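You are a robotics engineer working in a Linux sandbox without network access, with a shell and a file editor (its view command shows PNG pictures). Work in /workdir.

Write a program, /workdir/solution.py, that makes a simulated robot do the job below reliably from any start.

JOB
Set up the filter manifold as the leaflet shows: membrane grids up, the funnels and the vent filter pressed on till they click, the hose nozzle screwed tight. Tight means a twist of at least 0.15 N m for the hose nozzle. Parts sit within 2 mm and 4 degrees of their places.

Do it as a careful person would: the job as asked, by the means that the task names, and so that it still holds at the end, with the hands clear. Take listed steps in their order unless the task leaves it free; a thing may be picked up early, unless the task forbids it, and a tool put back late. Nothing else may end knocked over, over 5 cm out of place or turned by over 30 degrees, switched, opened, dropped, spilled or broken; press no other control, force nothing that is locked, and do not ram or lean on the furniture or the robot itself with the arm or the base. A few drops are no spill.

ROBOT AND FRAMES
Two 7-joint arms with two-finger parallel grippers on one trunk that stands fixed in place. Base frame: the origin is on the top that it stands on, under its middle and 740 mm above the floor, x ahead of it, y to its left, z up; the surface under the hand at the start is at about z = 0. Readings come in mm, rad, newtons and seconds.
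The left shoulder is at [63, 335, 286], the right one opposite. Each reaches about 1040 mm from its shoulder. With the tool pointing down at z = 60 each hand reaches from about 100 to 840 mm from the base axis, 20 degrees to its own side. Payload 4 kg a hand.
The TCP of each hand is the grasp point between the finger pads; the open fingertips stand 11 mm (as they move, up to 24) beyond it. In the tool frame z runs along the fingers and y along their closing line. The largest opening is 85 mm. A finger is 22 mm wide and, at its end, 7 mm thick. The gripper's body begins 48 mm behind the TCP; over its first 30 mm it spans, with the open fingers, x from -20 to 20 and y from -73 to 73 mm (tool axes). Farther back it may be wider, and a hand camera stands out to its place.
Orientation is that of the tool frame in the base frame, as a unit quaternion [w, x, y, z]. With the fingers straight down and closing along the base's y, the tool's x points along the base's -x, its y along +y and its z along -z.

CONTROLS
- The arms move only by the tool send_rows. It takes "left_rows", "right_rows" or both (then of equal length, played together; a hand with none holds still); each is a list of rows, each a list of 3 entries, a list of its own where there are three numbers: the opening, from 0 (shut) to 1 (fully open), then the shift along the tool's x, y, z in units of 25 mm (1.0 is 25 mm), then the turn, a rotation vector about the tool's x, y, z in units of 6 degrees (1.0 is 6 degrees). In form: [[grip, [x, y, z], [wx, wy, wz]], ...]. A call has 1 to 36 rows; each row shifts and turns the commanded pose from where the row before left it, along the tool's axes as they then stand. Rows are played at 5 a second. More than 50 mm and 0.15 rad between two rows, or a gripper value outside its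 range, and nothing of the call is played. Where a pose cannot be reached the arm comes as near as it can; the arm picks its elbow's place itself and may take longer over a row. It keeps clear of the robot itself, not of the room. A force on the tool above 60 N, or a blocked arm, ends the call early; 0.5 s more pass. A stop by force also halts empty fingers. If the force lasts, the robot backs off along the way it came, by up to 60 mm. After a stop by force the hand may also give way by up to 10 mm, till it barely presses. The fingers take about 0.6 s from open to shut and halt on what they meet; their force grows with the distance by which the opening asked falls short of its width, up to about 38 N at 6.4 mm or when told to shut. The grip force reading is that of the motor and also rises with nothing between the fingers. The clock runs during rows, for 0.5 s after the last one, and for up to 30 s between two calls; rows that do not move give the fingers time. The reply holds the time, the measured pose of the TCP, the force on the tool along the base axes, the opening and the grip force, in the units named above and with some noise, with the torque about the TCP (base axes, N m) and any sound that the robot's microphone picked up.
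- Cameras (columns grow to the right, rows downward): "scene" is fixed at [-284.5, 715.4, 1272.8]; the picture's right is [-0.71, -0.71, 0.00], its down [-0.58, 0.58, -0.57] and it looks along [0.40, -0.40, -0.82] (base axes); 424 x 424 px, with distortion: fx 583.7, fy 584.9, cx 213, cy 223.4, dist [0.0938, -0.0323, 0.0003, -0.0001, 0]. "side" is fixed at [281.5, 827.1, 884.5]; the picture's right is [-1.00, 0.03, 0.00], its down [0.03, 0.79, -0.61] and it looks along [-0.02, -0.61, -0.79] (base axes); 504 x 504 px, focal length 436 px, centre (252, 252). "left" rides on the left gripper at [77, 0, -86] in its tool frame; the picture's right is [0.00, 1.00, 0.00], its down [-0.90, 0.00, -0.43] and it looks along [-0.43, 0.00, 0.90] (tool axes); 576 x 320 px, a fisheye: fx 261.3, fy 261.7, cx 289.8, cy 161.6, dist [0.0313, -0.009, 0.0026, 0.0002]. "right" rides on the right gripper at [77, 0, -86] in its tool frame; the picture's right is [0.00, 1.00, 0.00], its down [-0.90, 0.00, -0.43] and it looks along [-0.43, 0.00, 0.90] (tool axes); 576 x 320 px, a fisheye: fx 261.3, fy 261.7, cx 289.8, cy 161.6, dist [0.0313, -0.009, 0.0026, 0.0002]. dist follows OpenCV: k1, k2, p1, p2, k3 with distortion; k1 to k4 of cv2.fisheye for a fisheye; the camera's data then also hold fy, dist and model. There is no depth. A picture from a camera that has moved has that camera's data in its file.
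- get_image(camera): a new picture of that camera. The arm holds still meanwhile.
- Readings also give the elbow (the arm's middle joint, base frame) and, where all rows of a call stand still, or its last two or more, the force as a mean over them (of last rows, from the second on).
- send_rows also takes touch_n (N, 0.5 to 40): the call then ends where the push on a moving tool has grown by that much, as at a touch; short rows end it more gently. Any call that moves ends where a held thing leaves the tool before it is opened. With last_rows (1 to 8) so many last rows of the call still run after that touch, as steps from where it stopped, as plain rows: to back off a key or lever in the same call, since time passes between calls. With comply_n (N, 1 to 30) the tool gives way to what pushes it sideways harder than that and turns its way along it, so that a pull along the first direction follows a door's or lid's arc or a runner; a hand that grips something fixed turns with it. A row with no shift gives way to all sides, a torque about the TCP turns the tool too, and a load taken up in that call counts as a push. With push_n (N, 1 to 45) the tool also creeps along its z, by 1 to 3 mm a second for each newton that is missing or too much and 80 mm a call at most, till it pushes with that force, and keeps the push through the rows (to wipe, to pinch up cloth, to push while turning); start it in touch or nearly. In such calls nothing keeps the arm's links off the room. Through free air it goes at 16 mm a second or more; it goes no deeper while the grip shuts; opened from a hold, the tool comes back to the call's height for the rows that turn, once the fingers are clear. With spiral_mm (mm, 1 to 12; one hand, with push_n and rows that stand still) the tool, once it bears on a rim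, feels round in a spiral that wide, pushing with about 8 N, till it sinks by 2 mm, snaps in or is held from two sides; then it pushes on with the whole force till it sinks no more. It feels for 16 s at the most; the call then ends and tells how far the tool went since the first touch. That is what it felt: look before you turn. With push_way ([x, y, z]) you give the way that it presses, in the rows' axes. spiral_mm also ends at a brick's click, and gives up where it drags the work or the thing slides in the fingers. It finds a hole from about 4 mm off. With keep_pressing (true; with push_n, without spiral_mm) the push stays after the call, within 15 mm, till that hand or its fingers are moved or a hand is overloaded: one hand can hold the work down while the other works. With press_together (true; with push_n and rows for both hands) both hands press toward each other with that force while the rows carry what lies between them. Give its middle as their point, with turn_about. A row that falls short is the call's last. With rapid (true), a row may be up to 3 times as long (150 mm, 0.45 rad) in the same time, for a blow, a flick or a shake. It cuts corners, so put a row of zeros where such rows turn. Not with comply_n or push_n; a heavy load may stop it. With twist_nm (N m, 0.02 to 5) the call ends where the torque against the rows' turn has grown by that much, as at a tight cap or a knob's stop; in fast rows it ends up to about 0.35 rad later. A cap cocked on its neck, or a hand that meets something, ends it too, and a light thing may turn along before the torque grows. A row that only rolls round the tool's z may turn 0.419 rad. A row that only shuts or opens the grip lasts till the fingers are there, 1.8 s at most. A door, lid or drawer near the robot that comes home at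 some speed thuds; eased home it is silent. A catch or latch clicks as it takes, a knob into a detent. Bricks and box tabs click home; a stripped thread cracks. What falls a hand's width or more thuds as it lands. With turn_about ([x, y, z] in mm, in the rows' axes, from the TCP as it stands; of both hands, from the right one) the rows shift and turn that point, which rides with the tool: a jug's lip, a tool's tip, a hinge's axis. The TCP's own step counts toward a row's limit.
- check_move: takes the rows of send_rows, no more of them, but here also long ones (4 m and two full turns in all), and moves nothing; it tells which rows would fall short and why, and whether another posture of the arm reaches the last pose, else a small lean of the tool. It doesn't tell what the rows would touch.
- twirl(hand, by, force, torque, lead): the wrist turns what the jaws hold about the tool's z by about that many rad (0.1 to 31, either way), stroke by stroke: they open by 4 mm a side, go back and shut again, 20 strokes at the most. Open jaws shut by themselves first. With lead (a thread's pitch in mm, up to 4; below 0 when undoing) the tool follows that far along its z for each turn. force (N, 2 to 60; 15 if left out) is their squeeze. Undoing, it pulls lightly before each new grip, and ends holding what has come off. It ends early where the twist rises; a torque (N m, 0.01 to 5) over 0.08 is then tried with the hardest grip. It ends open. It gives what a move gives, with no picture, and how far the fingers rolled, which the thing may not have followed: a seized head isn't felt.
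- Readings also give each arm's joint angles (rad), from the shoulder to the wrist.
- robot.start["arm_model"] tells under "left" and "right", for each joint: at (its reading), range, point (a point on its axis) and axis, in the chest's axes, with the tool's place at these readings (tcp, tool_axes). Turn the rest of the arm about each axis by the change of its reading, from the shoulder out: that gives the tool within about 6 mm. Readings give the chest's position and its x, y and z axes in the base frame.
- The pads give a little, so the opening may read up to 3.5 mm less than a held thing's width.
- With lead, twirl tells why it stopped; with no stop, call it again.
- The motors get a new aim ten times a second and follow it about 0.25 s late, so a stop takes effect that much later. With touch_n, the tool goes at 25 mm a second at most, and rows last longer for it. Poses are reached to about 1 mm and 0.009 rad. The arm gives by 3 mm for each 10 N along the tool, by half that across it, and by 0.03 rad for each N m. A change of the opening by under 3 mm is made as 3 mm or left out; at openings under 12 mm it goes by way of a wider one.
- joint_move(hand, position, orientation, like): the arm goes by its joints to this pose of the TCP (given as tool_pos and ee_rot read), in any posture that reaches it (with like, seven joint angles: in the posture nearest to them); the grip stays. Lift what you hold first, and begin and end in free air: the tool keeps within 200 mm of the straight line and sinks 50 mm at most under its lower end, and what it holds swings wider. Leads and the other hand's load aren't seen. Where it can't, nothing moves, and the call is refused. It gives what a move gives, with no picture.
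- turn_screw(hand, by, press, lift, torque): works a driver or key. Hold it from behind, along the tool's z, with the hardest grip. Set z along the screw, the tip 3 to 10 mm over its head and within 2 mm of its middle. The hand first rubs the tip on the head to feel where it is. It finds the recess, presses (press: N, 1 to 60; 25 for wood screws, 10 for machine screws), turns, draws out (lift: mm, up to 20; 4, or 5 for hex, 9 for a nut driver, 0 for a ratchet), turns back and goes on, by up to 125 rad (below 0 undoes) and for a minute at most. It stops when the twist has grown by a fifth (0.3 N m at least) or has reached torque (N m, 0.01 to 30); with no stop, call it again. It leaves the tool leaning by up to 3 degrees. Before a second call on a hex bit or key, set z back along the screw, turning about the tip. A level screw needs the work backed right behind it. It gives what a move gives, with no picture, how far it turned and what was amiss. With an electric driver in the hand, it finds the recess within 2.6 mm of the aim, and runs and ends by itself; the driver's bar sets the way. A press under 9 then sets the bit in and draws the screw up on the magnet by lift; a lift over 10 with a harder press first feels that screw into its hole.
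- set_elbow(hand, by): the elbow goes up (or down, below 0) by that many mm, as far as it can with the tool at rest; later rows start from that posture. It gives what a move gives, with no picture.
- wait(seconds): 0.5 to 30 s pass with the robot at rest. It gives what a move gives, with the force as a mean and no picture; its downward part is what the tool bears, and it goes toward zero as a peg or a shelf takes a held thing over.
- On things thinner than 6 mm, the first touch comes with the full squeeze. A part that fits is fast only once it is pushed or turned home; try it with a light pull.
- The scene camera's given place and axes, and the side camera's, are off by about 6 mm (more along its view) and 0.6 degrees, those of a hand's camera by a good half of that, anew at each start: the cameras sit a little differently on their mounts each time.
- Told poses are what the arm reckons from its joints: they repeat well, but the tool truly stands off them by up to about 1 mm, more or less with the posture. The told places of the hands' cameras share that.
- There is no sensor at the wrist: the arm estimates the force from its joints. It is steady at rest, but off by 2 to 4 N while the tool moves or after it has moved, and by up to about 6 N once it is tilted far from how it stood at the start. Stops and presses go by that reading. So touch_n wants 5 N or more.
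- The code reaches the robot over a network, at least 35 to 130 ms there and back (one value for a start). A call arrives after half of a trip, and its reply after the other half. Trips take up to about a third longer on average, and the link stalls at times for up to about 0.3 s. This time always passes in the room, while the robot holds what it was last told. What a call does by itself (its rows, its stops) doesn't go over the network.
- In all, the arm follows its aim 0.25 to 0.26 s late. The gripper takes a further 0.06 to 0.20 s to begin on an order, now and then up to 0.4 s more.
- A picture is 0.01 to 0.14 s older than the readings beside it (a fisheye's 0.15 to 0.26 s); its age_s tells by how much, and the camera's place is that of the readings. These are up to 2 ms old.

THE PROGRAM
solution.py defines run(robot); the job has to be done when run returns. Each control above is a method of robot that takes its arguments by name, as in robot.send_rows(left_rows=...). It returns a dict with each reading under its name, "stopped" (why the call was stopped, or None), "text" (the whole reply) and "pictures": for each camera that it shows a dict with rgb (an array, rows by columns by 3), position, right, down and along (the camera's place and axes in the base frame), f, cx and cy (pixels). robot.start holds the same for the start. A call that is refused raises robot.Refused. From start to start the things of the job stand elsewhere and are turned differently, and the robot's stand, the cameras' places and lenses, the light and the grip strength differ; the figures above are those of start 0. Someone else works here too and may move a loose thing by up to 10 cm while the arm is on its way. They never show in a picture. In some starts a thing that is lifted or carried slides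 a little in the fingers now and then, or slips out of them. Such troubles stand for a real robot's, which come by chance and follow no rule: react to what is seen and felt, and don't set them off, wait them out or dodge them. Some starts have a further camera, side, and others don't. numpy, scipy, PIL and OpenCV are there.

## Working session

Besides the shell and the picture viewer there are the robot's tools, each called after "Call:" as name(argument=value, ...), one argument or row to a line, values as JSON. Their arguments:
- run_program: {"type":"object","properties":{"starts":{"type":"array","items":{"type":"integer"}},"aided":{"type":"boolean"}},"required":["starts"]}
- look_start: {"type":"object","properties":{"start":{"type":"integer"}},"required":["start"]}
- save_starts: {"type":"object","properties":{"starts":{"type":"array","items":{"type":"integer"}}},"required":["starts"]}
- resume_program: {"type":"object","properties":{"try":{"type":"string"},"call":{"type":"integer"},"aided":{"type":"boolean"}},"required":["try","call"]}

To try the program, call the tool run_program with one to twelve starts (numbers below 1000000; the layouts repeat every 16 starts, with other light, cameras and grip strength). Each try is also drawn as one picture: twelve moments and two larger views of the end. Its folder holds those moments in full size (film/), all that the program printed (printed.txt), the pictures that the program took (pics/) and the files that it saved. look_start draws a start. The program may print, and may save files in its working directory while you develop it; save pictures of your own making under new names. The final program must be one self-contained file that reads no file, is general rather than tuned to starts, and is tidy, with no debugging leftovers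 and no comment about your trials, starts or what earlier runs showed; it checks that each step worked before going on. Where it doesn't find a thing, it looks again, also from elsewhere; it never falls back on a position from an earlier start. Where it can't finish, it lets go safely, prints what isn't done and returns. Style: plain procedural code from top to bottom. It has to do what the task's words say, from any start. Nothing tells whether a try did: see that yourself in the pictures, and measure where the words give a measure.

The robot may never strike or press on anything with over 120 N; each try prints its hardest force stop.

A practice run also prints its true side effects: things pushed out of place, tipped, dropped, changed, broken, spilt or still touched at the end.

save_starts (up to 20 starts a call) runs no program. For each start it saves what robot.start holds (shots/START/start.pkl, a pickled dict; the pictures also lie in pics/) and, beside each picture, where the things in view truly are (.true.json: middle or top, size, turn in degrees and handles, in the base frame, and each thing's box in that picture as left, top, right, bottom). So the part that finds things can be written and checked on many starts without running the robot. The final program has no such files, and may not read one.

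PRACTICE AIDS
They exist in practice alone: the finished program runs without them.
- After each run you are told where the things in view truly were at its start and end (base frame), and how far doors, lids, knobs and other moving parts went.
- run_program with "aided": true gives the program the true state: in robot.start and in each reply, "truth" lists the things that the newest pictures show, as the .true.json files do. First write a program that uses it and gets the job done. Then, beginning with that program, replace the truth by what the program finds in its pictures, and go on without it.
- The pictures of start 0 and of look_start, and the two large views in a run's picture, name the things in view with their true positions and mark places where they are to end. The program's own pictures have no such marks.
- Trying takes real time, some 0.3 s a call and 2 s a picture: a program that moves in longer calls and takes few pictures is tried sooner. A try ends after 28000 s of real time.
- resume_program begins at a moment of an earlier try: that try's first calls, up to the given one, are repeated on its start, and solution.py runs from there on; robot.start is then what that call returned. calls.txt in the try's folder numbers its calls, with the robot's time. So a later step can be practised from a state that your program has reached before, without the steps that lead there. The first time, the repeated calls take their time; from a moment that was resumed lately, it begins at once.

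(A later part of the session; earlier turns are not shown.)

```bash
cd /workdir/dev; cat b_motion.py c_vision.py
```

```text
# ---------------------------------------------------------------- moving

def reading(hand, name):
    return np.array(job.reply[f'{hand}_{name}'], float)


def tool_pose(hand):
    axes = Rotation.from_quat(np.roll(reading(hand, 'ee_rot'), -1)).as_matrix()
    return pose_of(reading(hand, 'tool_pos'), axes)


def shifted(pose, shift):
    return pose + np.concatenate([shift, 0 * shift], -1)


def gap_to(hand, goal):
    gap = goal - tool_pose(hand)
    return np.append(gap[:3], wrap(gap[3:]))


def still_rows(hand, count):
    return [[job.opening[hand] / 85, [0, 0, 0], [0, 0, 0]]] * count


def rows_through(hand, poses, step, turn=7):
    """Rows that follow the line through the poses, in steps of at most so many mm and degrees."""
    change = np.diff(poses, axis=0)
    effort = np.maximum(np.linalg.norm(change[:, :3], axis=1) / step, np.linalg.norm(change[:, 3:], axis=1) / turn)
    total = np.append(0, np.cumsum(effort + 1e-9))
    marks = np.linspace(0, total[-1], int(total[-1]) + 2)
    poses = np.stack([np.interp(marks, total, column) for column in np.transpose(poses)], 1)
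    axes = axes_of(poses)
    shifts = np.einsum('nij,ni->nj', axes[:-1], np.diff(poses[:, :3], axis=0)) / 25
    turns = Rotation.from_matrix(axes[:-1].transpose(0, 2, 1) @ axes[1:]).as_rotvec(degrees=True) / 6
    return [[job.opening[hand] / 85, shift.tolist(), turn.tolist()] for shift, turn in zip(shifts, turns)]


def rows_to(hand, goals, step, turn=7):
    poses = np.vstack([tool_pose(hand), goals])
    poses[:, 3:] = np.unwrap(poses[:, 3:], period=360, axis=0)
    return rows_through(hand, poses, step, turn)


def send(hand, rows, **options):
    """Plays the rows; gives why they were stopped, or None."""
    for first in range(0, len(rows), 36):
        job.reply = job.robot.send_rows(**{f'{hand}_rows': rows[first:first + 36]}, **options)
        job.clicked |= any(sound in job.reply['text'] for sound in ('snap', 'click'))
        if job.reply['stopped']:
            break
    if 'left the tool' in (job.reply['stopped'] or ''):
        job.lost_at = reading(hand, 'tool_pos')
        say('  SLIP', job.lost_at)  #D
    return job.reply['stopped']


def move(hand, goals, step=20, **options):
    return send(hand, rows_to(hand, goals, step) + still_rows(hand, 1), **options)


def nudge(hand, shift, step=20, **options):
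    return move(hand, shifted(tool_pose(hand), shift), step, **options)


def settle(hand, goal):
    """Goes to the pose and works off what the joints leave of the way."""
    stopped = move(hand, goal, 10)
    for _ in range(5):
        gap = gap_to(hand, goal)
        if stopped or (np.hypot(gap[0], gap[1]) < 0.35 and abs(gap[2]) < 0.6 and np.abs(gap[4:]).max() < 0.5):
            break
        stopped = move(hand, tool_pose(hand) + 0.6 * gap)
    return stopped


def set_opening(hand, width):
    job.opening[hand] = float(np.clip(width, 0, 85))
    send(hand, still_rows(hand, 2))


def natural_joints(hand, poses):
    """The joint angles that reach the poses with the elbow at its highest, and the arm's span."""
    axes = axes_of(poses)
    wrist = poses[..., :3] - 309.5 * axes[..., 2]
    out, rise = np.linalg.norm(wrist[..., :2] - COLUMN[hand], axis=-1), wrist[..., 2] - 286
    span = np.hypot(out, rise)
    elbow = np.degrees(np.arccos(np.clip((span ** 2 - 421 ** 2 - 314 ** 2) / (2 * 421 * 314), -1, 1)))
    inner = np.arccos(np.clip((span ** 2 + 421 ** 2 - 314 ** 2) / (2 * 421 * span), -1, 1))
    shoulder, swing = np.degrees(np.arctan2(out, rise) - inner), bearing(hand, wrist)
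    forearm = Rotation.from_euler('ZY', np.stack([swing, shoulder + elbow], -1), degrees=True).as_matrix()
    rest = np.swapaxes(forearm, -1, -2) @ axes * [-1, -1, 1]
    first, bend, roll = np.degrees([np.arctan2(rest[..., 1, 2], rest[..., 0, 2]), np.arccos(rest[..., 2, 2].clip(-1, 1)),
                                    np.arctan2(rest[..., 2, 1], -rest[..., 2, 0])])
    side = SIDE[hand]
    return np.stack([-side * swing, shoulder, 0 * swing, elbow, side * first, bend, side * roll], -1), span


def swing_to(hand, pose):
    """Goes by the joints to a pose in free air, in the arm's natural posture; says whether it got there."""
    turn = np.roll(Rotation.from_matrix(axes_of(pose)).as_quat(), 1)
    try:
        job.reply = job.robot.joint_move(hand=hand, position=pose[:3].tolist(), orientation=turn.tolist(),
                                         like=np.radians(natural_joints(hand, pose)[0]).tolist())
    except job.robot.Refused:
        say('  swing refused', pose)  #D
        return False
    return not job.reply['stopped']


def raise_elbow(hand):
    """Turning the tool swings the elbow aside; this brings it back up."""
    highest = 286 + 421 * np.cos(np.radians(natural_joints(hand, tool_pose(hand))[0][1]))
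    sag = highest - reading(hand, 'elbow')[2]
    if sag > 25:
        job.reply = job.robot.set_elbow(hand=hand, by=float(sag - 5))


def crossing(hand, start, goal):
    """Poses from start to goal that keep off the columns and the mast and don't wind the wrist up."""
    goal, joints = np.array(goal, float), np.degrees(reading(hand, 'joint angles'))
    wound = -SIDE[hand] * (joints[4] + joints[6])
    wound += wrap(start[3] - bearing(hand, start) - wound)
    goal[3] = start[3] - wound - bearing(hand, start) + bearing(hand, goal) + wrap(goal[3] - bearing(hand, goal))
    poses = np.linspace(start, goal, 60)
    for centre in (*COLUMN.values(), np.zeros(2)):
        offset = poses[:, :2] - centre
        gap = np.linalg.norm(offset, axis=1)
        wanted = np.maximum(gap, np.minimum(200, np.linspace(gap[0], gap[-1], len(gap))))
        poses[:, :2] = centre + offset * (wanted / gap)[:, None]
    return poses


def overhead(pose, height=TRAVEL_HEIGHT):
    """The way from a pose near the work up to this height: back along the tool, then straight up."""
    axes = axes_of(pose)
    back = np.clip((height - pose[..., 2:3]) / -axes[..., 2, 2:], 0, 140)
    clear = shifted(pose, -back * axes[..., 2])
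    return np.stack([clear, shifted(clear, np.maximum(height - clear[..., 2:3], 0) * UP)])


def travel(hand, goal, height=TRAVEL_HEIGHT):
    """Goes up, across and down to the pose; gives why it was stopped, or None."""
    if job.busy == OTHER[hand]:
        park(OTHER[hand])
    job.busy = hand
    shoulder_turned_over = abs(reading(hand, 'joint angles')[2]) > 1.2
    if shoulder_turned_over and not move(hand, overhead(tool_pose(hand), SWING_HEIGHT), 35):
        swing_to(hand, tool_pose(hand))
        height = TRAVEL_HEIGHT
    start, goal = tool_pose(hand), np.array(goal, float)
    up, down = overhead(start, height), np.vstack([overhead(goal, height)[::-1], goal])
    across = crossing(hand, up[-1], down[0])
    down[:, 3] = across[-1, 3]
    stopped = send(hand, rows_through(hand, np.vstack([start, up, across]), 40 if job.opening[hand] else 25))
    if not stopped:
        raise_elbow(hand)
        stopped = move(hand, down, 35)
    if not stopped and np.abs(gap_to(hand, goal)).max() > 8:
        return 'fell short'
    return stopped


def parking_pose(hand):
    return np.array([170, SIDE[hand] * 620, 330, SIDE[hand] * 70, 0, 0.])


def park(hand):
    travel(hand, parking_pose(hand))
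    job.busy = None


# ---------------------------------------------------------------- pictures

def eye_of(view, mount):
    """The camera's place and axes, corrected by the shift and turn of its mount."""
    turn = Rotation.from_rotvec(mount[3:], degrees=True).as_matrix()
    return view.place + view.axes @ mount[:3], view.axes @ turn


def project(view, points, eye=None):
    place, axes = eye or view.eye
    x, y, z = np.moveaxis((points - place) @ axes, -1, 0)
    radius = np.hypot(x, y) + 1e-9
    angle = np.arctan2(radius, z)
    scale = angle * np.polyval(view.lens, angle * angle) / radius
    return np.stack([x * scale, y * scale], -1) * view.focal + view.centre


def sample(layer, pixels):
    """Values of a picture layer; whatever lies outside takes the value of the border."""
    rows = np.clip(np.rint(pixels[..., 1]), 0, layer.shape[0] - 1).astype(int)
    columns = np.clip(np.rint(pixels[..., 0]), 0, layer.shape[1] - 1).astype(int)
    return layer[rows, columns]


def ramp(value, low, high):
    return np.clip((value - low) / (high - low), 0, 1)


def without(view, bodies, margin):
    """The view with the convex bodies (sets of points) masked out."""
    hidden = np.zeros(view.free.shape, np.uint8)
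    for body in bodies:
        hull = cv2.convexHull(np.rint(project(view, body)).astype(np.int32))
        cv2.fillConvexPoly(hidden, hull, 1)
    hidden = cv2.dilate(hidden, np.ones((2 * margin + 1, 2 * margin + 1), np.uint8))
    return Record(**{**vars(view), 'free': view.free & (hidden == 0)})


def view_of(picture, hand, pose, width):
    """A picture with its camera, its edge directions, its colour cues and the fingers masked out."""
    rgb = picture['rgb'].astype(np.float32)
    blueness = (rgb[..., 2] - rgb[..., 0]) / (rgb[..., 2] + rgb[..., 0] + 10)
    table = (blueness > 0.06) & (blueness < 0.25) & (rgb[..., 1] > 75)
    rgb /= np.median(rgb[table], axis=0) if table.sum() > 5000 else np.float32([115, 140, 160])
    rgb = cv2.GaussianBlur(rgb, (0, 0), 0.5)
    dx, dy = (cv2.Sobel(rgb, -1, *order, scale=1 / 8) for order in ((1, 0), (0, 1)))
    xx, yy, xy = (cv2.GaussianBlur(product.sum(2), (0, 0), 0.7) for product in (dx * dx, dy * dy, dx * dy))
    directions = np.stack([xx - yy, 2 * xy], -1) / (xx + yy + 0.05 ** 2)[..., None]
    red, green, blue = np.moveaxis(rgb + 0.05, -1, 0)
    pale = ramp(red / blue, 1.9, 1.6)
    cues = {'red': ramp(red / green, 1.7, 2.0),
            'yellow': ramp(green / blue, 1.5, 2.0) * ramp(red / green, 1.9, 1.7),
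            'white': pale * ramp(red / blue, 1.1, 1.2) * ramp(green, 0.7, 1.1),
            'grey': pale * ramp(red / blue, 1.02, 1.12)}
    rows, columns = np.indices(red.shape)
    free = np.hypot(columns - picture['cx'], rows - picture['cy']) < 275
    free[:3] = free[-3:] = False
    axes = Rotation.from_matrix(np.array([picture[name] for name in ('right', 'down', 'along')]).T)
    view = Record(hand=hand, pose=pose, width=width, rgb=rgb, directions=directions, cues=cues, free=free,
                  place=np.array(picture['position'], float), axes=axes.as_matrix(),
                  lens=np.append(np.array(picture['dist'])[::-1], 1),
                  focal=np.array([picture['f'], picture['fy']]), centre=np.array([picture['cx'], picture['cy']]))
    view.eye = eye_of(view, job.mount[hand])
    half, tip = width / 2, fingertip(width)
    pad = np.vstack([grid([-11.5, 11.5], [half, half + 8], [tip]),
                     grid([-11.5, 11.5], [half, half + 17], [tip - 20, tip - 38])])
    links = np.vstack([grid([-19, 17], [half + 5, half + 34], [tip - 40]), grid([-19, 17], [8, half + 34], [-50])])
    bodies = [body * [1, side, 1] for body in (pad, links) for side in (1, -1)]
    bodies.append(grid([-20, 20], [-40, 0, 40], [-48, -70]))
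    return without(view, [pose[:3] + body @ axes_of(pose).T for body in bodies], 2)


def squeezed(view, pose, ratio):
    """The view in which a round body looks as it does when a hand at this pose squashes it to this ratio."""
    tool, axes = pose[:3], axes_of(pose)
    squash = axes * [1, ratio, 1] @ axes.T
    return Record(**{**vars(view), 'eye': (tool + np.linalg.solve(squash, view.eye[0] - tool), squash @ view.eye[1])})


def look(hand):
    picture = job.robot.get_image(camera=hand)['pictures'][hand]
    return view_of(picture, hand, tool_pose(hand), float(reading(hand, 'grip_width')))


# ---------------------------------------------------------------- fitting shapes to pictures

def edges_of(view, kind, foot, axis):
    """Points on the edges of a body that face the camera, from its foot, and their normals in the picture."""
    shape, frame = SHAPES[kind], frame_of(axis)
    eye = (view.eye[0] - foot) @ frame
    points, tangents = [], []
    for radius, height in shape.rings:
        spokes = heading(np.linspace(0, 360, int(8 + 1.8 * radius), endpoint=False))
        points.append(radius * spokes + height * UP)
        tangents.append(np.cross(UP, spokes))
    for (r0, z0), (r1, z1) in zip(shape.outline, np.roll(shape.outline, -1, axis=0)):
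        if z0 - z1 > 5 and min(r0, r1) > 0:
            cosine = (r0 - (r1 - r0) / (z1 - z0) * (z0 - eye[2])) / (np.hypot(eye[0], eye[1]) + 1e-6)
            for side in (1, -1) if abs(cosine) < 0.8 else ():
                spoke = heading(np.degrees(np.arctan2(eye[1], eye[0]) + side * np.arccos(cosine)))
                start, end = r0 * spoke + z0 * UP, r1 * spoke + z1 * UP
                points.append(np.linspace(start, end, 2 + int((z0 - z1) / 4))[1:-1])
                tangents.append(np.tile(unit(end - start), (len(points[-1]), 1)))
    points, tangents = np.vstack(points), np.vstack(tangents)
    solid = np.zeros((500, 200), np.uint8)
    cv2.fillPoly(solid, [np.rint(4 * (np.array(shape.outline) + [0, 2])).astype(np.int32)], 1)
    solid = cv2.erode(solid, np.ones((3, 3), np.uint8))
    rays = points[:, None] + unit(eye - points)[:, None] * np.arange(1.5, 80, 0.8)[:, None]
    seen = ~sample(solid, 4 * np.stack([np.hypot(rays[..., 0], rays[..., 1]), rays[..., 2] + 2], -1)).any(1)
    points, tangents = points[seen] @ frame.T, tangents[seen] @ frame.T
    along = unit(project(view, foot + points + 0.1 * tangents) - project(view, foot + points))
    return points, along[:, ::-1] * [1, -1]


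def edge_match(views, kind, feet, axis):
    """How well the body's edges show in the views, for each of these nearby feet (0 to 1)."""
    total = count = least = 0
    for view in views:
        points, normals = edges_of(view, kind, feet.mean(0), axis)
        pixels = project(view, feet[:, None] + points)
        free = sample(view.free, pixels)
        wanted = np.stack([normals[:, 0] ** 2 - normals[:, 1] ** 2, 2 * normals[:, 0] * normals[:, 1]], -1)
        total = total + ((sample(view.directions, pixels) * wanted).sum(2) * free).sum(1)
        count = count + free.sum(1)
        least += 0.5 * len(points)
    return total / np.maximum(count, least)


def match(views, kind, feet, axis):
    """The edge match, lowered where the body's colour doesn't show."""
    shape = SHAPES[kind]
    tinted = circles(shape.tinted, 12) @ frame_of(axis).T
    total = count = 0
    for view in views:
        pixels = project(view, feet[:, None] + tinted)
        free = sample(view.free, pixels)
        total, count = total + (sample(view.cues[shape.colour], pixels) * free).sum(1), count + free.sum(1)
    enough = 0.5 if shape.colour == 'grey' else 0.8
    return edge_match(views, kind, feet, axis) * ramp(total / np.maximum(count, 1), 0, enough)


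def refine(views, kind, foot, axis, shifts, turns=()):
    """Moves the body onto the nearest edges. Shifts and turns are the ways it may move, each as
    long as its likely size. Gives the foot, the axis and the share of its edges that were met."""
    ways = np.array([[*way, 0, 0, 0] for way in shifts] + [[0, 0, 0, *np.radians(way)] for way in turns])
    middle = np.mean([height for _, height in SHAPES[kind].rings])
    moved, share = np.zeros(len(ways)), 0
    for reach in (2.5, 2, 1.5, 1, 0.8):
        slopes, misses, clear = [], [], []
        for view in views:
            points, normals = edges_of(view, kind, foot, axis)
            pixels = project(view, foot + points)
            free = sample(view.free, pixels)
            if not free.any():
                continue
            points, normals, pixels = points[free], normals[free], pixels[free]
            steps = np.arange(-45, 46) / 10
            lines = (pixels[:, None] + normals[:, None] * steps[:, None]).astype(np.float32)
            values = cv2.remap(view.rgb, lines[..., 0], lines[..., 1], cv2.INTER_CUBIC)
            contrast = np.linalg.norm(values[:, 10:] - values[:, :-10], axis=2)
            peaks = contrast[:, 1:-1] * (contrast[:, 1:-1] >= np.maximum(contrast[:, :-2], contrast[:, 2:]))
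            best = (peaks * np.exp(-0.5 * (steps[6:-6] / reach) ** 2)).argmax(1)
            miss, strength = steps[6:-6][best], peaks[np.arange(len(best)), best]
            motions = ways[:, None, :3] + np.cross(ways[:, None, 3:], points - middle * axis)
            slopes.append(((project(view, foot + points + 0.01 * motions) - pixels) * normals).sum(2).T / 0.01)
            misses.append(miss)
            clear.append(ramp(strength, 0.03, 0.1))
        if not slopes:
            break
        slopes, misses, clear = np.vstack(slopes), np.concatenate(misses), np.concatenate(clear)
        weights = clear / (1 + (misses / (0.6 * reach)) ** 2) ** 2
        step = np.linalg.solve(slopes.T @ (slopes * weights[:, None]) + np.eye(len(ways)),
                               slopes.T @ (weights * misses) - moved)
        moved += step
        turned = Rotation.from_rotvec(step @ ways[:, 3:]).apply(axis)
        foot, axis = foot + step @ ways[:, :3] + middle * (axis - turned), turned
        share = clear @ ramp(np.abs(misses), 1.4, 0.6) / max(len(clear), 15)
    return foot, axis, share


def grid_shows(view, face, axis):
    """Whether a membrane's grid shows on this face, as waves of its pitch; None if the face is hidden."""
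    spots = grid(np.arange(-16, 16, 0.5), np.arange(-16, 16, 0.5), [0]).reshape(64, 64, 3)
    pixels = project(view, face + spots @ frame_of(axis).T).astype(np.float32)
    weights = sample(view.free, pixels) * ramp(np.linalg.norm(spots, axis=2), 17, 12)
    if weights.mean() < 0.2:
        return None
    shade = cv2.remap(view.rgb.mean(2), pixels[..., 0], pixels[..., 1], cv2.INTER_CUBIC)
    waves = np.abs(np.fft.fft2((shade - cv2.GaussianBlur(shade, (0, 0), 3)) * weights, (128, 128)))
    rates = np.fft.fftfreq(128, 0.5)
    waves = waves[np.abs(np.hypot(rates[:, None], rates) - 0.32) < 0.05]
    say('  grid', waves.max() / np.median(waves))  #D
    return bool(waves.max() > 7 * np.median(waves))


def drain_shows(view, face, axis):
    """Whether this face has the dark hole of a filter base in its middle."""
    hole, ring = (sample(view.rgb[..., 1], project(view, face + circles([(radius, 0)], 12) @ frame_of(axis).T))
                  for radius in (1.5, 9))
    return hole.min() < 0.6 * np.median(ring)
```

```bash
cd /workdir/dev; cat d_find.py e_plan.py
```

```text
# ---------------------------------------------------------------- finding things

def nearest_views(views, place, count):
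    """The nearest views in which neither the fingers nor an arm's column hide this place."""
    usable = []
    for view in views:
        ray = np.linspace(place, view.place, 20)
        hidden = any((np.linalg.norm(ray[:, :2] - column, axis=1) < 50).any() for column in COLUMN.values())
        if not hidden and sample(view.free, project(view, place + circles([(15, 0)], 6))).sum() >= 4:
            usable.append(view)
    return sorted(usable, key=lambda view: np.linalg.norm(view.place - place))[:count]


def coloured_patches(views, kind, height):
    """Middles of the 30 mm squares of the table over which the colour of this kind shows."""
    xs, ys = np.arange(-57, 600, 6), np.arange(-837, 840, 6)
    places = grid(xs, ys, [height])
    total = weight = 0
    for view in views:
        pixels = project(view, places)
        counts = sample(view.free, pixels) / np.linalg.norm(places - view.place, axis=1) ** 2
        total, weight = total + counts * sample(view.cues[SHAPES[kind].colour], pixels), weight + counts
    level = cv2.blur((total / (weight + 1e-9)).reshape(len(xs), len(ys)), (3, 3))
    level = level.reshape(-1, 5, len(ys) // 5, 5).max(axis=(1, 3))
    return grid(xs[2::5], ys[2::5], [height])[level.ravel() > 0.45]


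def best_near(views, kind, foot, axis, reach, step):
    """The best matching foot within a level square round the given one, and its score."""
    offsets = np.arange(-reach, reach + 0.01, step)
    feet = foot + grid(offsets, offsets, [0])
    scores = match(views, kind, feet, axis)
    return scores.max(), feet[scores.argmax()]


def find_all(views, kind, rests, patches, view_count):
    """Things of this kind over the patches, the clearest first. A rest is an axis and a foot height."""
    found = []
    for patch in patches:
        near = nearest_views(views, patch, view_count)
        for axis, height in rests if near else ():
            foot = np.append((patch - middle_of(kind) * axis)[:2], height)
            score, foot = best_near(near, kind, foot, axis, 15, 2)
            found.append(Record(kind=kind, foot=foot, axis=axis, port=None, score=score))
    kept = []
    for thing in sorted(found, key=lambda thing: -thing.score):
        if thing.score > 0.15 and all(np.linalg.norm(centre_of(thing) - centre_of(other)) > 25 for other in kept):
            kept.append(thing)
    return kept


def rests_of(kind):
    """The axes and foot heights with which a part can rest on the table or in its stand."""
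    outline = np.array(SHAPES[kind].outline, np.float32)
    hull = cv2.convexHull(np.vstack([outline, outline * np.float32([-1, 1])]))[:, 0].astype(float)
    rests = [(UP, PARTS[kind].stands)] if PARTS[kind].stands else []
    for start, end in zip(hull, np.roll(hull, -1, axis=0)):
        outward = unit(end - start)[::-1] * [1, -1]
        if np.linalg.norm(end - start) > 12 and outward[0] > -0.01:
            headings = heading(np.arange(0, 360, 20 if outward[0] > 0.01 else 360))
            rests += [(outward[0] * way - outward[1] * UP, outward @ start) for way in headings]
    return rests


def fit_freely(views, kind, place):
    """The best fitting pose of a part that lies in any way near this place."""
    blurred = [Record(**{**vars(view), 'directions': cv2.GaussianBlur(view.directions, (0, 0), 2)}) for view in views]
    centres = place + grid(np.arange(-18, 19, 3), np.arange(-18, 19, 3), np.arange(-15, 26, 5))
    guesses, fits = [], []
    for tilt in np.radians(np.arange(0, 91 if kind == 'membrane' else 181, 15)):
        for way in heading(np.linspace(0, 360, int(1 + 26 * np.sin(tilt)), endpoint=False)):
            axis = np.sin(tilt) * way + np.cos(tilt) * UP
            feet = centres - middle_of(kind) * axis
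            feet = feet[feet[:, 2] > -3 - hull_of(kind, 0, axis)[:, 2].min()]
            if len(feet):
                scores = match(blurred, kind, feet, axis)
                guesses.append((scores.max(), feet[scores.argmax()], axis))
    for _, foot, axis in sorted(guesses, key=lambda guess: -guess[0])[:20]:
        for _ in range(2):
            foot, axis, _ = refine(views, kind, foot, axis, 3 * np.eye(3), 8 * frame_of(axis).T[:2])
        fits.append(Record(kind=kind, foot=foot, axis=axis, port=None, score=match(views, kind, foot[None], axis)[0]))
    return max(fits, key=lambda fit: fit.score)


def port_place(offset, manifold=None):
    """Where a port stands on the table, by its distance from the manifold's middle toward the vent."""
    x, y, angle = job.manifold if manifold is None else manifold
    return np.array([x, y, 0]) + np.multiply.outer(offset, heading(angle))


def find_manifold(views):
    """The manifold's x, y and heading, from three cups in a row 100 mm apart; None if there are none."""
    cups = find_all(views, 'cup', [(UP, 0)], coloured_patches(views, 'cup', 102), 1)[:12]
    best, manifold = 0.9, None
    for first in cups:
        for last in cups:
            span, middle = last.foot - first.foot, (last.foot + first.foot) / 2
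            if abs(np.linalg.norm(span) - 200) < 14 and span[1] > 0:
                score = first.score + last.score + max(
                    cup.score * (np.linalg.norm(cup.foot - middle) < 10) for cup in cups)
                if score > best:
                    best, manifold = score, np.append(middle[:2], np.degrees(np.arctan2(span[1], span[0])))
    return manifold


def calibrate(hand, views):
    """Fits the camera's mount and the manifold to the cups in the views; says whether they agree."""
    for reach in (14, 5, 3):
        sightings = []
        for view in views:
            for offset in (-100, 0, 100):
                top = port_place(offset) + 102 * UP
                if nearest_views([view], top, 1) and angle_between(unit(view.place - top), UP) < 52:
                    _, foot = best_near([view], 'cup', port_place(offset), UP, reach, 1)
                    foot, _, share = refine([view], 'cup', foot, UP, np.diag([5, 5, reach / 2]))
                    if share > 0.45:
                        sightings.append((view, offset, project(view, foot + 102 * UP)))
        if len(sightings) < 6:
            return False

        def misses(values):
            errors = [(project(view, port_place(offset, values[6:]) + 102 * UP, eye_of(view, values[:6])) - pixel)
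                      * np.linalg.norm(view.place - port_place(offset) - 102 * UP) / view.focal
                      for view, offset, pixel in sightings]
            return np.concatenate([*errors, values[:6] / [16, 16, 16, 1, 1, 1]])

        fit = least_squares(misses, np.concatenate([job.mount[hand], job.manifold]), loss='soft_l1', f_scale=0.7)
        job.mount[hand], job.manifold = fit.x[:6], fit.x[6:]
        for view in views:
            view.eye = eye_of(view, job.mount[hand])
    return np.median(np.abs(fit.fun[:-6])) < 0.7


def leaflet_frame(leaflet):
    """The middle of the leaflet's front edge, and its axes: backward, along that edge, up."""
    return np.append(leaflet[:2], 0), np.stack([heading(leaflet[2]), heading(leaflet[2] + 90), UP], 1)


def find_leaflet(views):
    """The x and y of the middle of the leaflet's front edge, and the heading of its slope."""
    paper = grid([8, 30, 60], np.linspace(-200, 200, 7), [0])
    paper[:, 2] = 1.38 * paper[:, 0]
    beside = np.vstack([grid([-10], np.linspace(-200, 200, 7), [0]), grid([0], [-225, 225], [0])])
    places = grid(np.arange(330, 560, 8), np.arange(-480, 481, 16), [0])
    best, leaflet = -np.inf, None
    for angle in range(-24, 25, 3):
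        points = places[:, None] + np.vstack([paper, beside]) @ leaflet_frame([0, 0, angle])[1].T
        total = count = 0
        for view in views:
            pixels = project(view, points)
            free = sample(view.free, pixels)
            total, count = total + free * (sample(view.cues['white'], pixels) - 0.4), count + free
        level = total / np.maximum(count, 1)
        scores = level[:, :len(paper)].sum(1) - 2 * level[:, len(paper):].sum(1)
        if scores.max() > best:
            best, leaflet = scores.max(), np.append(places[scores.argmax(), :2], angle)
    return leaflet


# ---------------------------------------------------------------- room and reach

def hand_spheres(width, spare=SPARE, spacing=11):
    """The hand as spheres (x, y, z, radius) in the tool frame, open round a part of this width."""
    half, tip = (width + spare) / 2, fingertip(width)
    pad = grid(np.arange(-11, 11.1, spacing), [width / 2, half + 7], tip - np.arange(0, 38, spacing), [0])
    finger = np.vstack([pad, grid([-4, 4], [half + 7], [tip - 26], [8]), grid([-4, 4], [half + 18], [tip - 48], [15]),
                        grid([0], [20, 0.4 * half + 37], [-68], [22])])
    body = [(0, 0, -105, 43), (-32, 0, -100, 28), (*CAMERA, 22), (50, 0, -110, 24), (55, 22, -165, 36),
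            (55, -22, -165, 36), *((0, 0, -back, 50) for back in range(150, 320, 40))]
    return np.vstack([finger, finger * [1, -1, 1, 1], body])


def placed(points, poses):
    """Points of the tool frame, in the base frame for each of the poses."""
    return poses[..., None, :3] + points[:, :3] @ np.swapaxes(axes_of(poses), -1, -2)


def box_distance(points, low, high):
    outside = np.maximum(np.array(low) - points, points - np.array(high))
    return np.linalg.norm(np.maximum(outside, 0), axis=-1) + np.minimum(outside.max(-1), 0)


def post_distance(points, centre, radius, bottom, top):
    across = np.stack([np.linalg.norm(points[..., :2] - centre[:2], axis=-1), points[..., 2]], -1)
    return box_distance(across, [-radius, bottom], [radius, top])


def thing_distance(points, thing):
    outline = np.array(SHAPES[thing.kind].outline)
    solid = np.ones((220, 80), np.uint8)
    cv2.fillPoly(solid, [np.rint(outline + [0, 50]).astype(np.int32)], 0)
    local = (points - thing.foot) @ frame_of(thing.axis)
    cut = np.stack([np.hypot(local[..., 0], local[..., 1]), local[..., 2] + 50], -1)
    return sample(cv2.distanceTransform(solid, cv2.DIST_L2, 5), cut) + box_distance(cut, [0, 0], [79, 219]).clip(0)


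def leaflet_distance(points):
    corner, axes = leaflet_frame(job.leaflet)
    local = (points - corner) @ axes
    slope = 0.59 * local[..., 2] - 0.81 * local[..., 0]
    return np.maximum(slope, box_distance(local, [0, -220, 0], [200, 220, 270])) - 5


def fixture_distances(points):
    """Distances from the points to the arms' columns, the camera mast and the leaflet."""
    for column in COLUMN.values():
        yield np.minimum(post_distance(points, column, 50, -50, 900), post_distance(points, column, 68, 215, 350))
    yield np.min([post_distance(points, np.zeros(2), 53, -50, 88), post_distance(points, np.zeros(2), 22, 0, 1500),
                  box_distance(points, [-150, -30, 85], [76, 30, 112])], axis=0)
    yield leaflet_distance(points)


def bench_distance(points):
    """Distances from the points to the manifold's body and the parts' stands."""
    local = (points - port_place(0)) @ turn_about_z(job.manifold[2])
    local[..., 0] = np.abs(local[..., 0])
    distances = [box_distance(local, *box) for box in BODY]
    for stand in job.stands:
        block, radius, top = STANDS[stand.kind]
        local = (points - stand.foot * [1, 1, 0]) @ stand.axes
        distances += [box_distance(local, -np.array(block), block), post_distance(points, stand.foot, radius, -50, top)]
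    return np.min(distances, axis=0)


def room_round(points):
    """Distances from the points to the nearest of all known things on the table."""
    things = [thing_distance(points, thing) for thing in job.things]
    return np.min([bench_distance(points), *fixture_distances(points), *things], axis=0)


def strain_of(hand, poses):
    """How near the arm comes to each of its limits on a way through these poses; 1 is the limit."""
    joints, span = natural_joints(hand, poses.reshape(-1, 6))
    joints, span = np.abs(joints).reshape(*poses.shape[:-1], 7).max(-2), span.reshape(poses.shape[:-1])
    return np.stack([(300 - span.min(-1)) / 44, (span.max(-1) - 590) / 130, (joints[..., 4] - 50) / 70,
                     (joints[..., 5] - 90) / 22, (joints[..., 6] - 80) / 75], -1).clip(0)


def way_in(poses, rise):
    """Poses along the way between these grip poses and the travel height."""
    hover = shifted(poses, rise * UP)
    clear, high = overhead(hover)
    return np.stack([poses, (poses + hover) / 2, hover, (hover + clear) / 2, clear, high], 1)


def costs_of(hand, poses, width, rise, ignored):
    """How awkward each grip pose is for the arm and how tight for the hand; infinite where it won't do."""
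    costs = np.full(len(poses), np.inf)
    axes = axes_of(poses)
    usable = np.flatnonzero((np.abs(axes[:, 2, 1]) < 0.25) & (axes[:, 2, 2] < -0.45))
    if not len(usable):
        return costs
    ways = way_in(poses[usable], rise)
    wound = np.abs(wrap(ways[:, -1, 3] - bearing(hand, ways[:, -1])))
    strain = np.column_stack([strain_of(hand, ways), ((wound - 80) / 70).clip(0)])
    for refused_hand, refused in job.refused:
        same = (np.linalg.norm(ways[:, 0, :3] - refused[:3], axis=1) < 15) & (
            np.abs(wrap(ways[:, 0, 3:] - refused[3:])) < [25, 6, 6]).all(1)
        strain[same & (refused_hand == hand)] = 2
    fit = strain.max(1) < 1
    if not fit.any():
        return costs
    usable, ways, total = usable[fit], ways[fit], 2 * (strain[fit] ** 2).sum(1)
    spheres = hand_spheres(width)
    points = placed(spheres, ways.reshape(-1, 6)).reshape(len(ways), -1, len(spheres), 3)
    near = [thing for thing in job.things if np.linalg.norm(thing.foot[:2] - poses[0, :2]) < 280
            and not any(thing is other for other in ignored)]
    total[(np.minimum(points[..., 2], bench_distance(points)) - spheres[:, 3]).min(axis=(1, 2)) < 1] = np.inf
    for distances in [*fixture_distances(points), *(thing_distance(points, thing) for thing in near)]:
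        room = (distances - spheres[:, 3]).min(axis=(1, 2))
        total += np.where(room < 1, np.inf, 8 * ramp(room, 8, 1) ** 2 + 2 * ramp(room, 25, 5) ** 2)
    costs[usable] = total
    return costs


def things_at(place):
    """The known things that stand over or under this place."""
    return [thing for thing in job.things if np.linalg.norm((centre_of(thing) - place)[:2]) < 12]


# ---------------------------------------------------------------- choosing grips

def grip_on(kind, lean):
    """The tool's pose in the part's frame: the pads cross its axis within the band, at this lean.
    A thin part is taken nearer to the pads' lower corners."""
    part, sine, cosine = PARTS[kind], np.sin(np.radians(lean)), np.cos(np.radians(lean))
    offset = np.clip(lean / 2, -8, 8) if kind == 'membrane' else 0
    tip_height = part.low + (11 - abs(offset)) * abs(sine)
    crossing_height = (max(tip_height, part.band[0]) + part.band[1]) / 2
    depth = fingertip(part.width) - (crossing_height - tip_height) / cosine
    return np.array([offset * cosine - depth * sine, 0, crossing_height + offset * sine + depth * cosine, 0, lean, 0])


def pinches(width, height, leans):
    """Grips on a point of an axis, deep in the pads, by their tips or by a corner, and how poor each is."""
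    for lean in leans:
        pose = np.array([0, 0, height, 0, lean, 0.])
        for offset, depth, poor in ((0, 7, 0), (0, 1.5, 2), (8, 0.3, 4), (-8, 0.3, 4)):
            yield shifted(pose, axes_of(pose) @ [offset, 0, depth - fingertip(width)]), poor


def poses_for(grip, foot, axis, spins):
    """Where the tool stands for this grip on a part at foot and axis, spun about that axis."""
    frames = frame_of(axis) @ turn_about_z(spins)
    return pose_of(foot + frames @ grip[:3], frames @ axes_of(grip))


def best_pose(hand, kind, grip, foot, axis, rise=HOVER, stroke=0):
    """The cost and the pose of the best way to hold a part here, with room for a clockwise stroke."""
    poses = poses_for(grip, foot, axis, np.degrees(np.arctan2(axis[1], axis[0])) + np.arange(0, 360, 15))
    costs = costs_of(hand, poses, PARTS[kind].width, rise, things_at(foot + middle_of(kind) * axis))
    costs = np.max([np.roll(costs, steps) for steps in range(stroke // 15 + 1)], axis=0)
    return costs.min(), poses[costs.argmin()]


def best_seating(hand, kind, grip, support):
    part = PARTS[kind]
    seat = np.append(support.foot[:2], part.bears)
    return best_pose(hand, kind, grip, seat, UP, part.entry - part.bears + 45, STROKE * (kind == 'hose nozzle'))


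def seating_grips(kind, support):
    """The hands and grips with which a part can be fitted on the support, with their costs, the easiest first."""
    options = []
    for hand in HANDS:
        for lean in (0, -4, -8, 8, -16, 16, -24, 24, -32, 32, -40, 40, -48, 48):
            grip = grip_on(kind, lean)
            cost = best_seating(hand, kind, grip, support)[0] + (abs(lean) / 16) ** 1.5 + 0.5 * (lean != 0)
            if np.isfinite(cost):
                options.append((cost, hand, grip))
    return sorted(options, key=lambda option: option[0])


def plan_fitting(parts, seatings):
    """The easiest part, hand and pose for fitting one of these parts in one grip, or None."""
    best, plan = np.inf, None
    for seat_cost, hand, grip in seatings:
        for part in parts if seat_cost < best else ():
            over_table = np.clip(1.7 - PARTS[part.kind].low - part.foot[2], 0, 2) * UP
            cost, goal = best_pose(hand, part.kind, grip, part.foot + over_table, part.axis)
            if cost + seat_cost < best:
                best = cost + seat_cost
                plan = Record(hand=hand, part=part, width=PARTS[part.kind].width, goal=goal, meeting=None)
                plan.note = 'direct', hand, grip[4], goal, best  #D
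    return plan


def hands_clear(width, giving, taking):
    """Whether two hands can hold a part with these grips, and each draw back from it."""
    spheres, ways = hand_spheres(width, 10, 5.5), np.arange(0, 61, 15)[:, None]
    for still, leaving in ((giving, taking), (taking, giving)):
        moved = placed(spheres, leaving) - (ways * axes_of(leaving)[:, 2])[:, None]
        gaps = np.linalg.norm(moved[:, :, None] - placed(spheres, still), axis=-1)
        if (gaps - spheres[:, 3] - spheres[:, 3:]).min() < 4:
            return False
    return True


def meeting_poses(giver, giving, taking):
    """Poses of the two hands that hold one part with these grips between the arms, or None."""
    apart = unit(axes_of(taking)[:, 2] - axes_of(giving)[:, 2])
    frames = frame_of(heading(90 * SIDE[giver])) @ turn_about_z(np.arange(0, 360, 15)) @ frame_of(apart).T
    middle, pairs, worst = (giving[:3] + taking[:3]) / 2, [], 0
    for hand, grip in ((giver, giving), (OTHER[giver], taking)):
        axes = frames @ axes_of(grip)
        poses = pose_of(MEETING + frames @ (grip[:3] - middle), axes)
        strain = strain_of(hand, np.stack([poses, shifted(poses, -100 * axes[..., 2])], 1)).max(1)
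        worst = np.maximum(worst, strain + (axes[:, 2, 2] > 0.15) + (np.abs(poses[:, 4]) > 70))
        pairs.append(poses)
    return [poses[worst.argmin()] for poses in pairs] if worst.min() < 1 else None


def plan_passing(part, seatings):
    """A way to take a part that lies wrong with one hand and pass it to the other for fitting, or None."""
    width, options = PARTS[part.kind].width, []
    for giver in HANDS:
        for giving, poor in pinches(width, PARTS[part.kind].waist, range(60, 301, 15)):
            cost, goal = best_pose(giver, part.kind, giving, part.foot, part.axis)
            options += [(cost + poor + abs(goal[4]) / 15 + seat_cost, giver, giving, goal, grip)
                        for seat_cost, hand, grip in seatings if hand != giver and np.isfinite(cost)]
    for _, giver, giving, goal, grip in sorted(options, key=lambda option: option[0])[:200]:
        for taking in poses_for(grip, np.zeros(3), UP, [90, -90]):
            meeting = meeting_poses(giver, giving, taking)
            if meeting and hands_clear(width, giving, taking):
                plan = Record(hand=giver, part=part, width=width, goal=goal, meeting=meeting)
                plan.note = 'pass', giver, giving[4], grip[4], goal, _  #D
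                return plan
    return None


def plan_clearing(part):
    """Any pinch that lifts a hemmed-in part from where it lies, or None."""
    points, best, plan = hull_of(part.kind, part.foot, part.axis), np.inf, None
    turns = np.arange(0, 180, 15 if abs(part.axis[2]) > 0.95 else 90)
    for yaw in np.degrees(np.arctan2(part.axis[1], part.axis[0])) + turns:
        reach = points @ heading(yaw + 90)
        width = min(np.ptp(reach), 85 - SPARE)
        middle = (points[reach < reach.min() + 1].mean(0) + points[reach > reach.max() - 1].mean(0)) / 2
        for grip, poor in pinches(width, 0, range(-60, 61, 15)):
            poses = poses_for(grip, middle, UP, [yaw, yaw + 180])
            for hand in HANDS:
                costs = costs_of(hand, poses, width, HOVER, things_at(centre_of(part))) + poor + abs(grip[4]) / 15
                if costs.min() < best:
                    best = costs.min()
                    plan = Record(hand=hand, part=part, width=width, goal=poses[costs.argmin()], meeting=None)
                    plan.note = 'clear', hand, width, plan.goal, best  #D
    return plan
```

```bash
cd /workdir/dev; cat hook.py x_drop.py su.py ed.py; cat vt.py | head -80
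```

```text
# ---- development harness ----
import pickle as _pickle, time as _time, traceback as _tb, types as _types
_LOG = []
def _wrap(robot):
    proxy = _types.SimpleNamespace(start=robot.start, Refused=robot.Refused)
    def make(name):
        def call(**k):
            r = getattr(robot, name)(**k)
            who = [f.name + ':' + str(f.lineno) for f in _tb.extract_stack()[:-1] if f.filename == __file__]
            _LOG.append((name, k, r, who))
            return r
        return call
    for n in ('send_rows', 'get_image', 'check_move', 'twirl', 'joint_move', 'set_elbow', 'wait'):
        setattr(proxy, n, make(n))
    return proxy
def _fmt(x):
    if isinstance(x, list) or isinstance(x, np.ndarray) and x.ndim: return '[' + ' '.join(_fmt(v) for v in x) + ']'
    if isinstance(x, (float, np.floating, np.ndarray)): return ('%.2f' if abs(x) < 1 else '%.1f') % x
    if isinstance(x, dict): return ' '.join(k[0] + _fmt(v) for k, v in x.items())
    if isinstance(x, tuple): return ' '.join(_fmt(v) for v in x)
    return str(x)
_SAID = []
def say(*a): _SAID.append(f'{len(_LOG):4d} ' + _fmt(a))
def joints_of(hand): return np.degrees(reading(hand, 'joint angles')).round().astype(int)
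def held_error(kind, foot, axis):
    T = next((l[2].get('truth') for l in _LOG[::-1] if l[0] == 'get_image'), None)
    T = [t for t in T or [] if kind in t['name']]
    if not T: return ''
    c = foot + axis * max(z for r, z in SHAPES[kind].outline) / 2
    t = min(T, key=lambda t: np.linalg.norm(c - t['centre']))
    return ('err', np.round(c - t['centre'], 1), 'tilt', round(angle_between(axis, UP)), t['tilt'])
_run = run
def run(robot):
    t = _time.process_time()
    _LOG.clear(); _SAID.clear(); _LOG.append(('start', {}, robot.start, []))
    try:
        _run(_wrap(robot))
    finally:
        open('said.txt', 'w').write('\n'.join(_SAID) + '\n')
        _pickle.dump(_LOG, open('log.pkl', 'wb'))
        print('calls', len(_LOG), 'pics', sum(l[0] == 'get_image' for l in _LOG), 'cpu', round(_time.process_time() - t))

# ---- experiment: drop parts on the way
_send, _line_up = send, line_up
_D = Record(armed=False)
def screw_home(plan): return True
def line_up(plan, support):
    kind = plan.part.kind
    if _D.left.get(kind, 0) > 0:
        _D.left[kind] -= 1
        _D.armed, _D.kind = True, kind
        _D.phase = _D.rng.choice(['carry', 'carry', 'carry', 'carry', 'near'])
    try: return _line_up(plan, support)
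    finally: _D.armed = False
def send(hand, rows, **options):
    names = [f.name for f in _tb.extract_stack()]
    if _D.armed and len(rows) > 2 and (('carry' in names and 'move' not in names) if _D.phase == 'carry' else 'settle' in names):
        _D.armed = False
        k = int(_D.rng.integers(0, len(rows) - 1)); w = min(PARTS[_D.kind].width + 8, 85) / 85
        _send(hand, rows[:k] + [[w, *r[1:]] for r in rows[k:k + 3]] + [[w, [0, 0, 0], [0, 0, 0]]] * 3)
        job.lost_at = reading(hand, 'tool_pos')
        _send(hand, still_rows(hand, 3))
        say('  DROPPED', _D.kind, _D.phase, job.lost_at)
        job.reply['stopped'] = 'the held thing left the tool'
        return job.reply['stopped']
    return _send(hand, rows, **options)
_run0 = _run
def _run(robot):
    _D.rng = np.random.default_rng(int(robot.start['pictures']['left']['rgb'].sum()) % 100000)
    _D.left = {k: 1 for k in PARTS}
    _run0(robot)
from vt import *
_C={}
def setup(s):
    T=truth(s); m=[t for t in T if 'manif' in t['name']][0]; job.manifold=np.array([*m['centre'][:2],m['yaw']+180])
    if not os.path.exists(f'/tmp/leaf{s}.pkl'):
        V=[l[2]['truth'] for l in slog(s+16,9 if s<8 else 10) if l[0]=='get_image']; lt=[t for v in V for t in v if t['name']=='leaflet'][0]
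        pickle.dump(lt,open(f'/tmp/leaf{s}.pkl','wb'))
    lt=pickle.load(open(f'/tmp/leaf{s}.pkl','rb'))
    job.leaflet=np.array([*(np.array(lt['centre'])-96.5*heading(lt['yaw']+90))[:2],lt['yaw']+90])
    job.things=[Record(kind=NAME[t['name']],foot=np.array([*t['centre'][:2],PARTS[NAME[t['name']]].stands]),axis=UP,port=None) for t in T if t['name'] in NAME]
    job.stands=[]; job.refused=[]; note_stands()
    job.things+=[Record(kind=k,foot=port_place(o),axis=UP,port=o) for o,k in PORTS.items()]
def support_for(port): return [t for t in stack_on(port) if t.kind!='membrane'][-1]
def sub(f,a,b,n=1):
    s=open(f).read(); assert s.count(a)==n,(f,a,s.count(a)); open(f,'w').write(s.replace(a,b))
def func(f,name,text):
    """replace (or with text='' delete) a top-level function"""
    import re
    s=open(f).read(); m=re.search(r'^def '+name+r'\(.*?(?=^(def |# ---)|\Z)',s,re.S|re.M); assert m,name
    t=text.strip('\n')+'\n'+('\n\n' if m.end()<len(s) else '') if text else ''
    open(f,'w').write(s[:m.start()]+t+s[m.end():])
import sys,types,time
from common import *
M=types.ModuleType('m')
for f in ('a_head','b_motion','c_vision','d_find','e_plan','f_job'):
    if os.path.exists(f'/workdir/dev/{f}.py'): exec(compile(open(f'/workdir/dev/{f}.py').read(),f,'exec'),M.__dict__)
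globals().update({k:v for k,v in M.__dict__.items() if not k.startswith('__')})
np.set_printoptions(precision=2,suppress=True,linewidth=200)
job.mount={h:np.zeros(6) for h in HANDS}
NAME={'rubber bung':'bung','membrane disc':'membrane','filter funnel':'funnel','filter base':'filter base','vent filter':'vent filter','hose nozzle':'hose nozzle'}
def mkview(L,i):
    l=L[i]; h=l[1]['camera']; r=next(x[2] for x in L[i::-1] if h+'_tool_pos' in x[2])
    v=view_of(l[2]['pictures'][h],h,pose_of(np.array(r[h+'_tool_pos'],float),Rotation.from_quat(np.roll(r[h+'_ee_rot'],-1)).as_matrix()),r[h+'_grip_width'])
    v.truth=l[2].get('truth'); v.raw=l[2]['pictures'][h]['rgb']; v.i=i; return v
def views_of(L): return [mkview(L,i) for i,l in enumerate(L) if l[0]=='get_image']
def draw(v,items,z=3,half=None,mask=True):
    im=v.raw.astype(np.float32)
    if mask: im=im*np.where(v.free,1,.7)[...,None]+np.where(v.free,0,40)[...,None]*[1,0,1]
    im=np.ascontiguousarray(cv2.resize(im,None,fx=z,fy=z,interpolation=cv2.INTER_CUBIC).clip(0,255).astype(np.uint8))
    for k,f,a in items:
        p,n=edges_of(v,k,f,a); uv=(project(v,f+p)+.5)*z-.5
        for q in uv: cv2.circle(im,tuple(int(c) for c in np.rint(q)),1,(0,255,0),-1)
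    if half:
        c=np.rint(uv.mean(0)).astype(int) if len(items)==1 else np.rint((project(v,items[0][1])+.5)*z).astype(int); im=np.pad(im,((half,half),(half,half),(0,0))); c=np.clip(c,0,[576*z,320*z]); im=im[c[1]:c[1]+2*half,c[0]:c[0]+2*half]
    return im
def _say(*a): print(*[np.round(x,2) if isinstance(x,(float,np.ndarray)) else x for x in a])
M.say=_say
def getlog(run):
    return pickle.load(open(glob.glob(f'/workdir/runs/{run}*/log.pkl')[0],'rb'))
def near_truth(v,kind,p):
    T=[t for t in v.truth or [] if NAME.get(t['name'])==kind]
    return min(T,key=lambda t:np.linalg.norm(np.array(t['centre'])-p)) if T else None
import re
def set_mount(run):
    l=open(glob.glob(f'/workdir/runs/{run}*/said.txt')[0]).read().split('manifold')[1].split('\n')[0]
    n=[float(x) for x in re.findall(r'-?\d+\.?\d*',l)]
    job.manifold=np.array(n[:3]); job.mount={'left':np.array(n[3:9]),'right':np.array(n[9:15])}; job.leaflet=np.array(n[15:18])
def said(run,word):
    return [(int(l[:4])-1,l) for l in open(glob.glob(f'/workdir/runs/{run}*/said.txt')[0]) if word in l]
```

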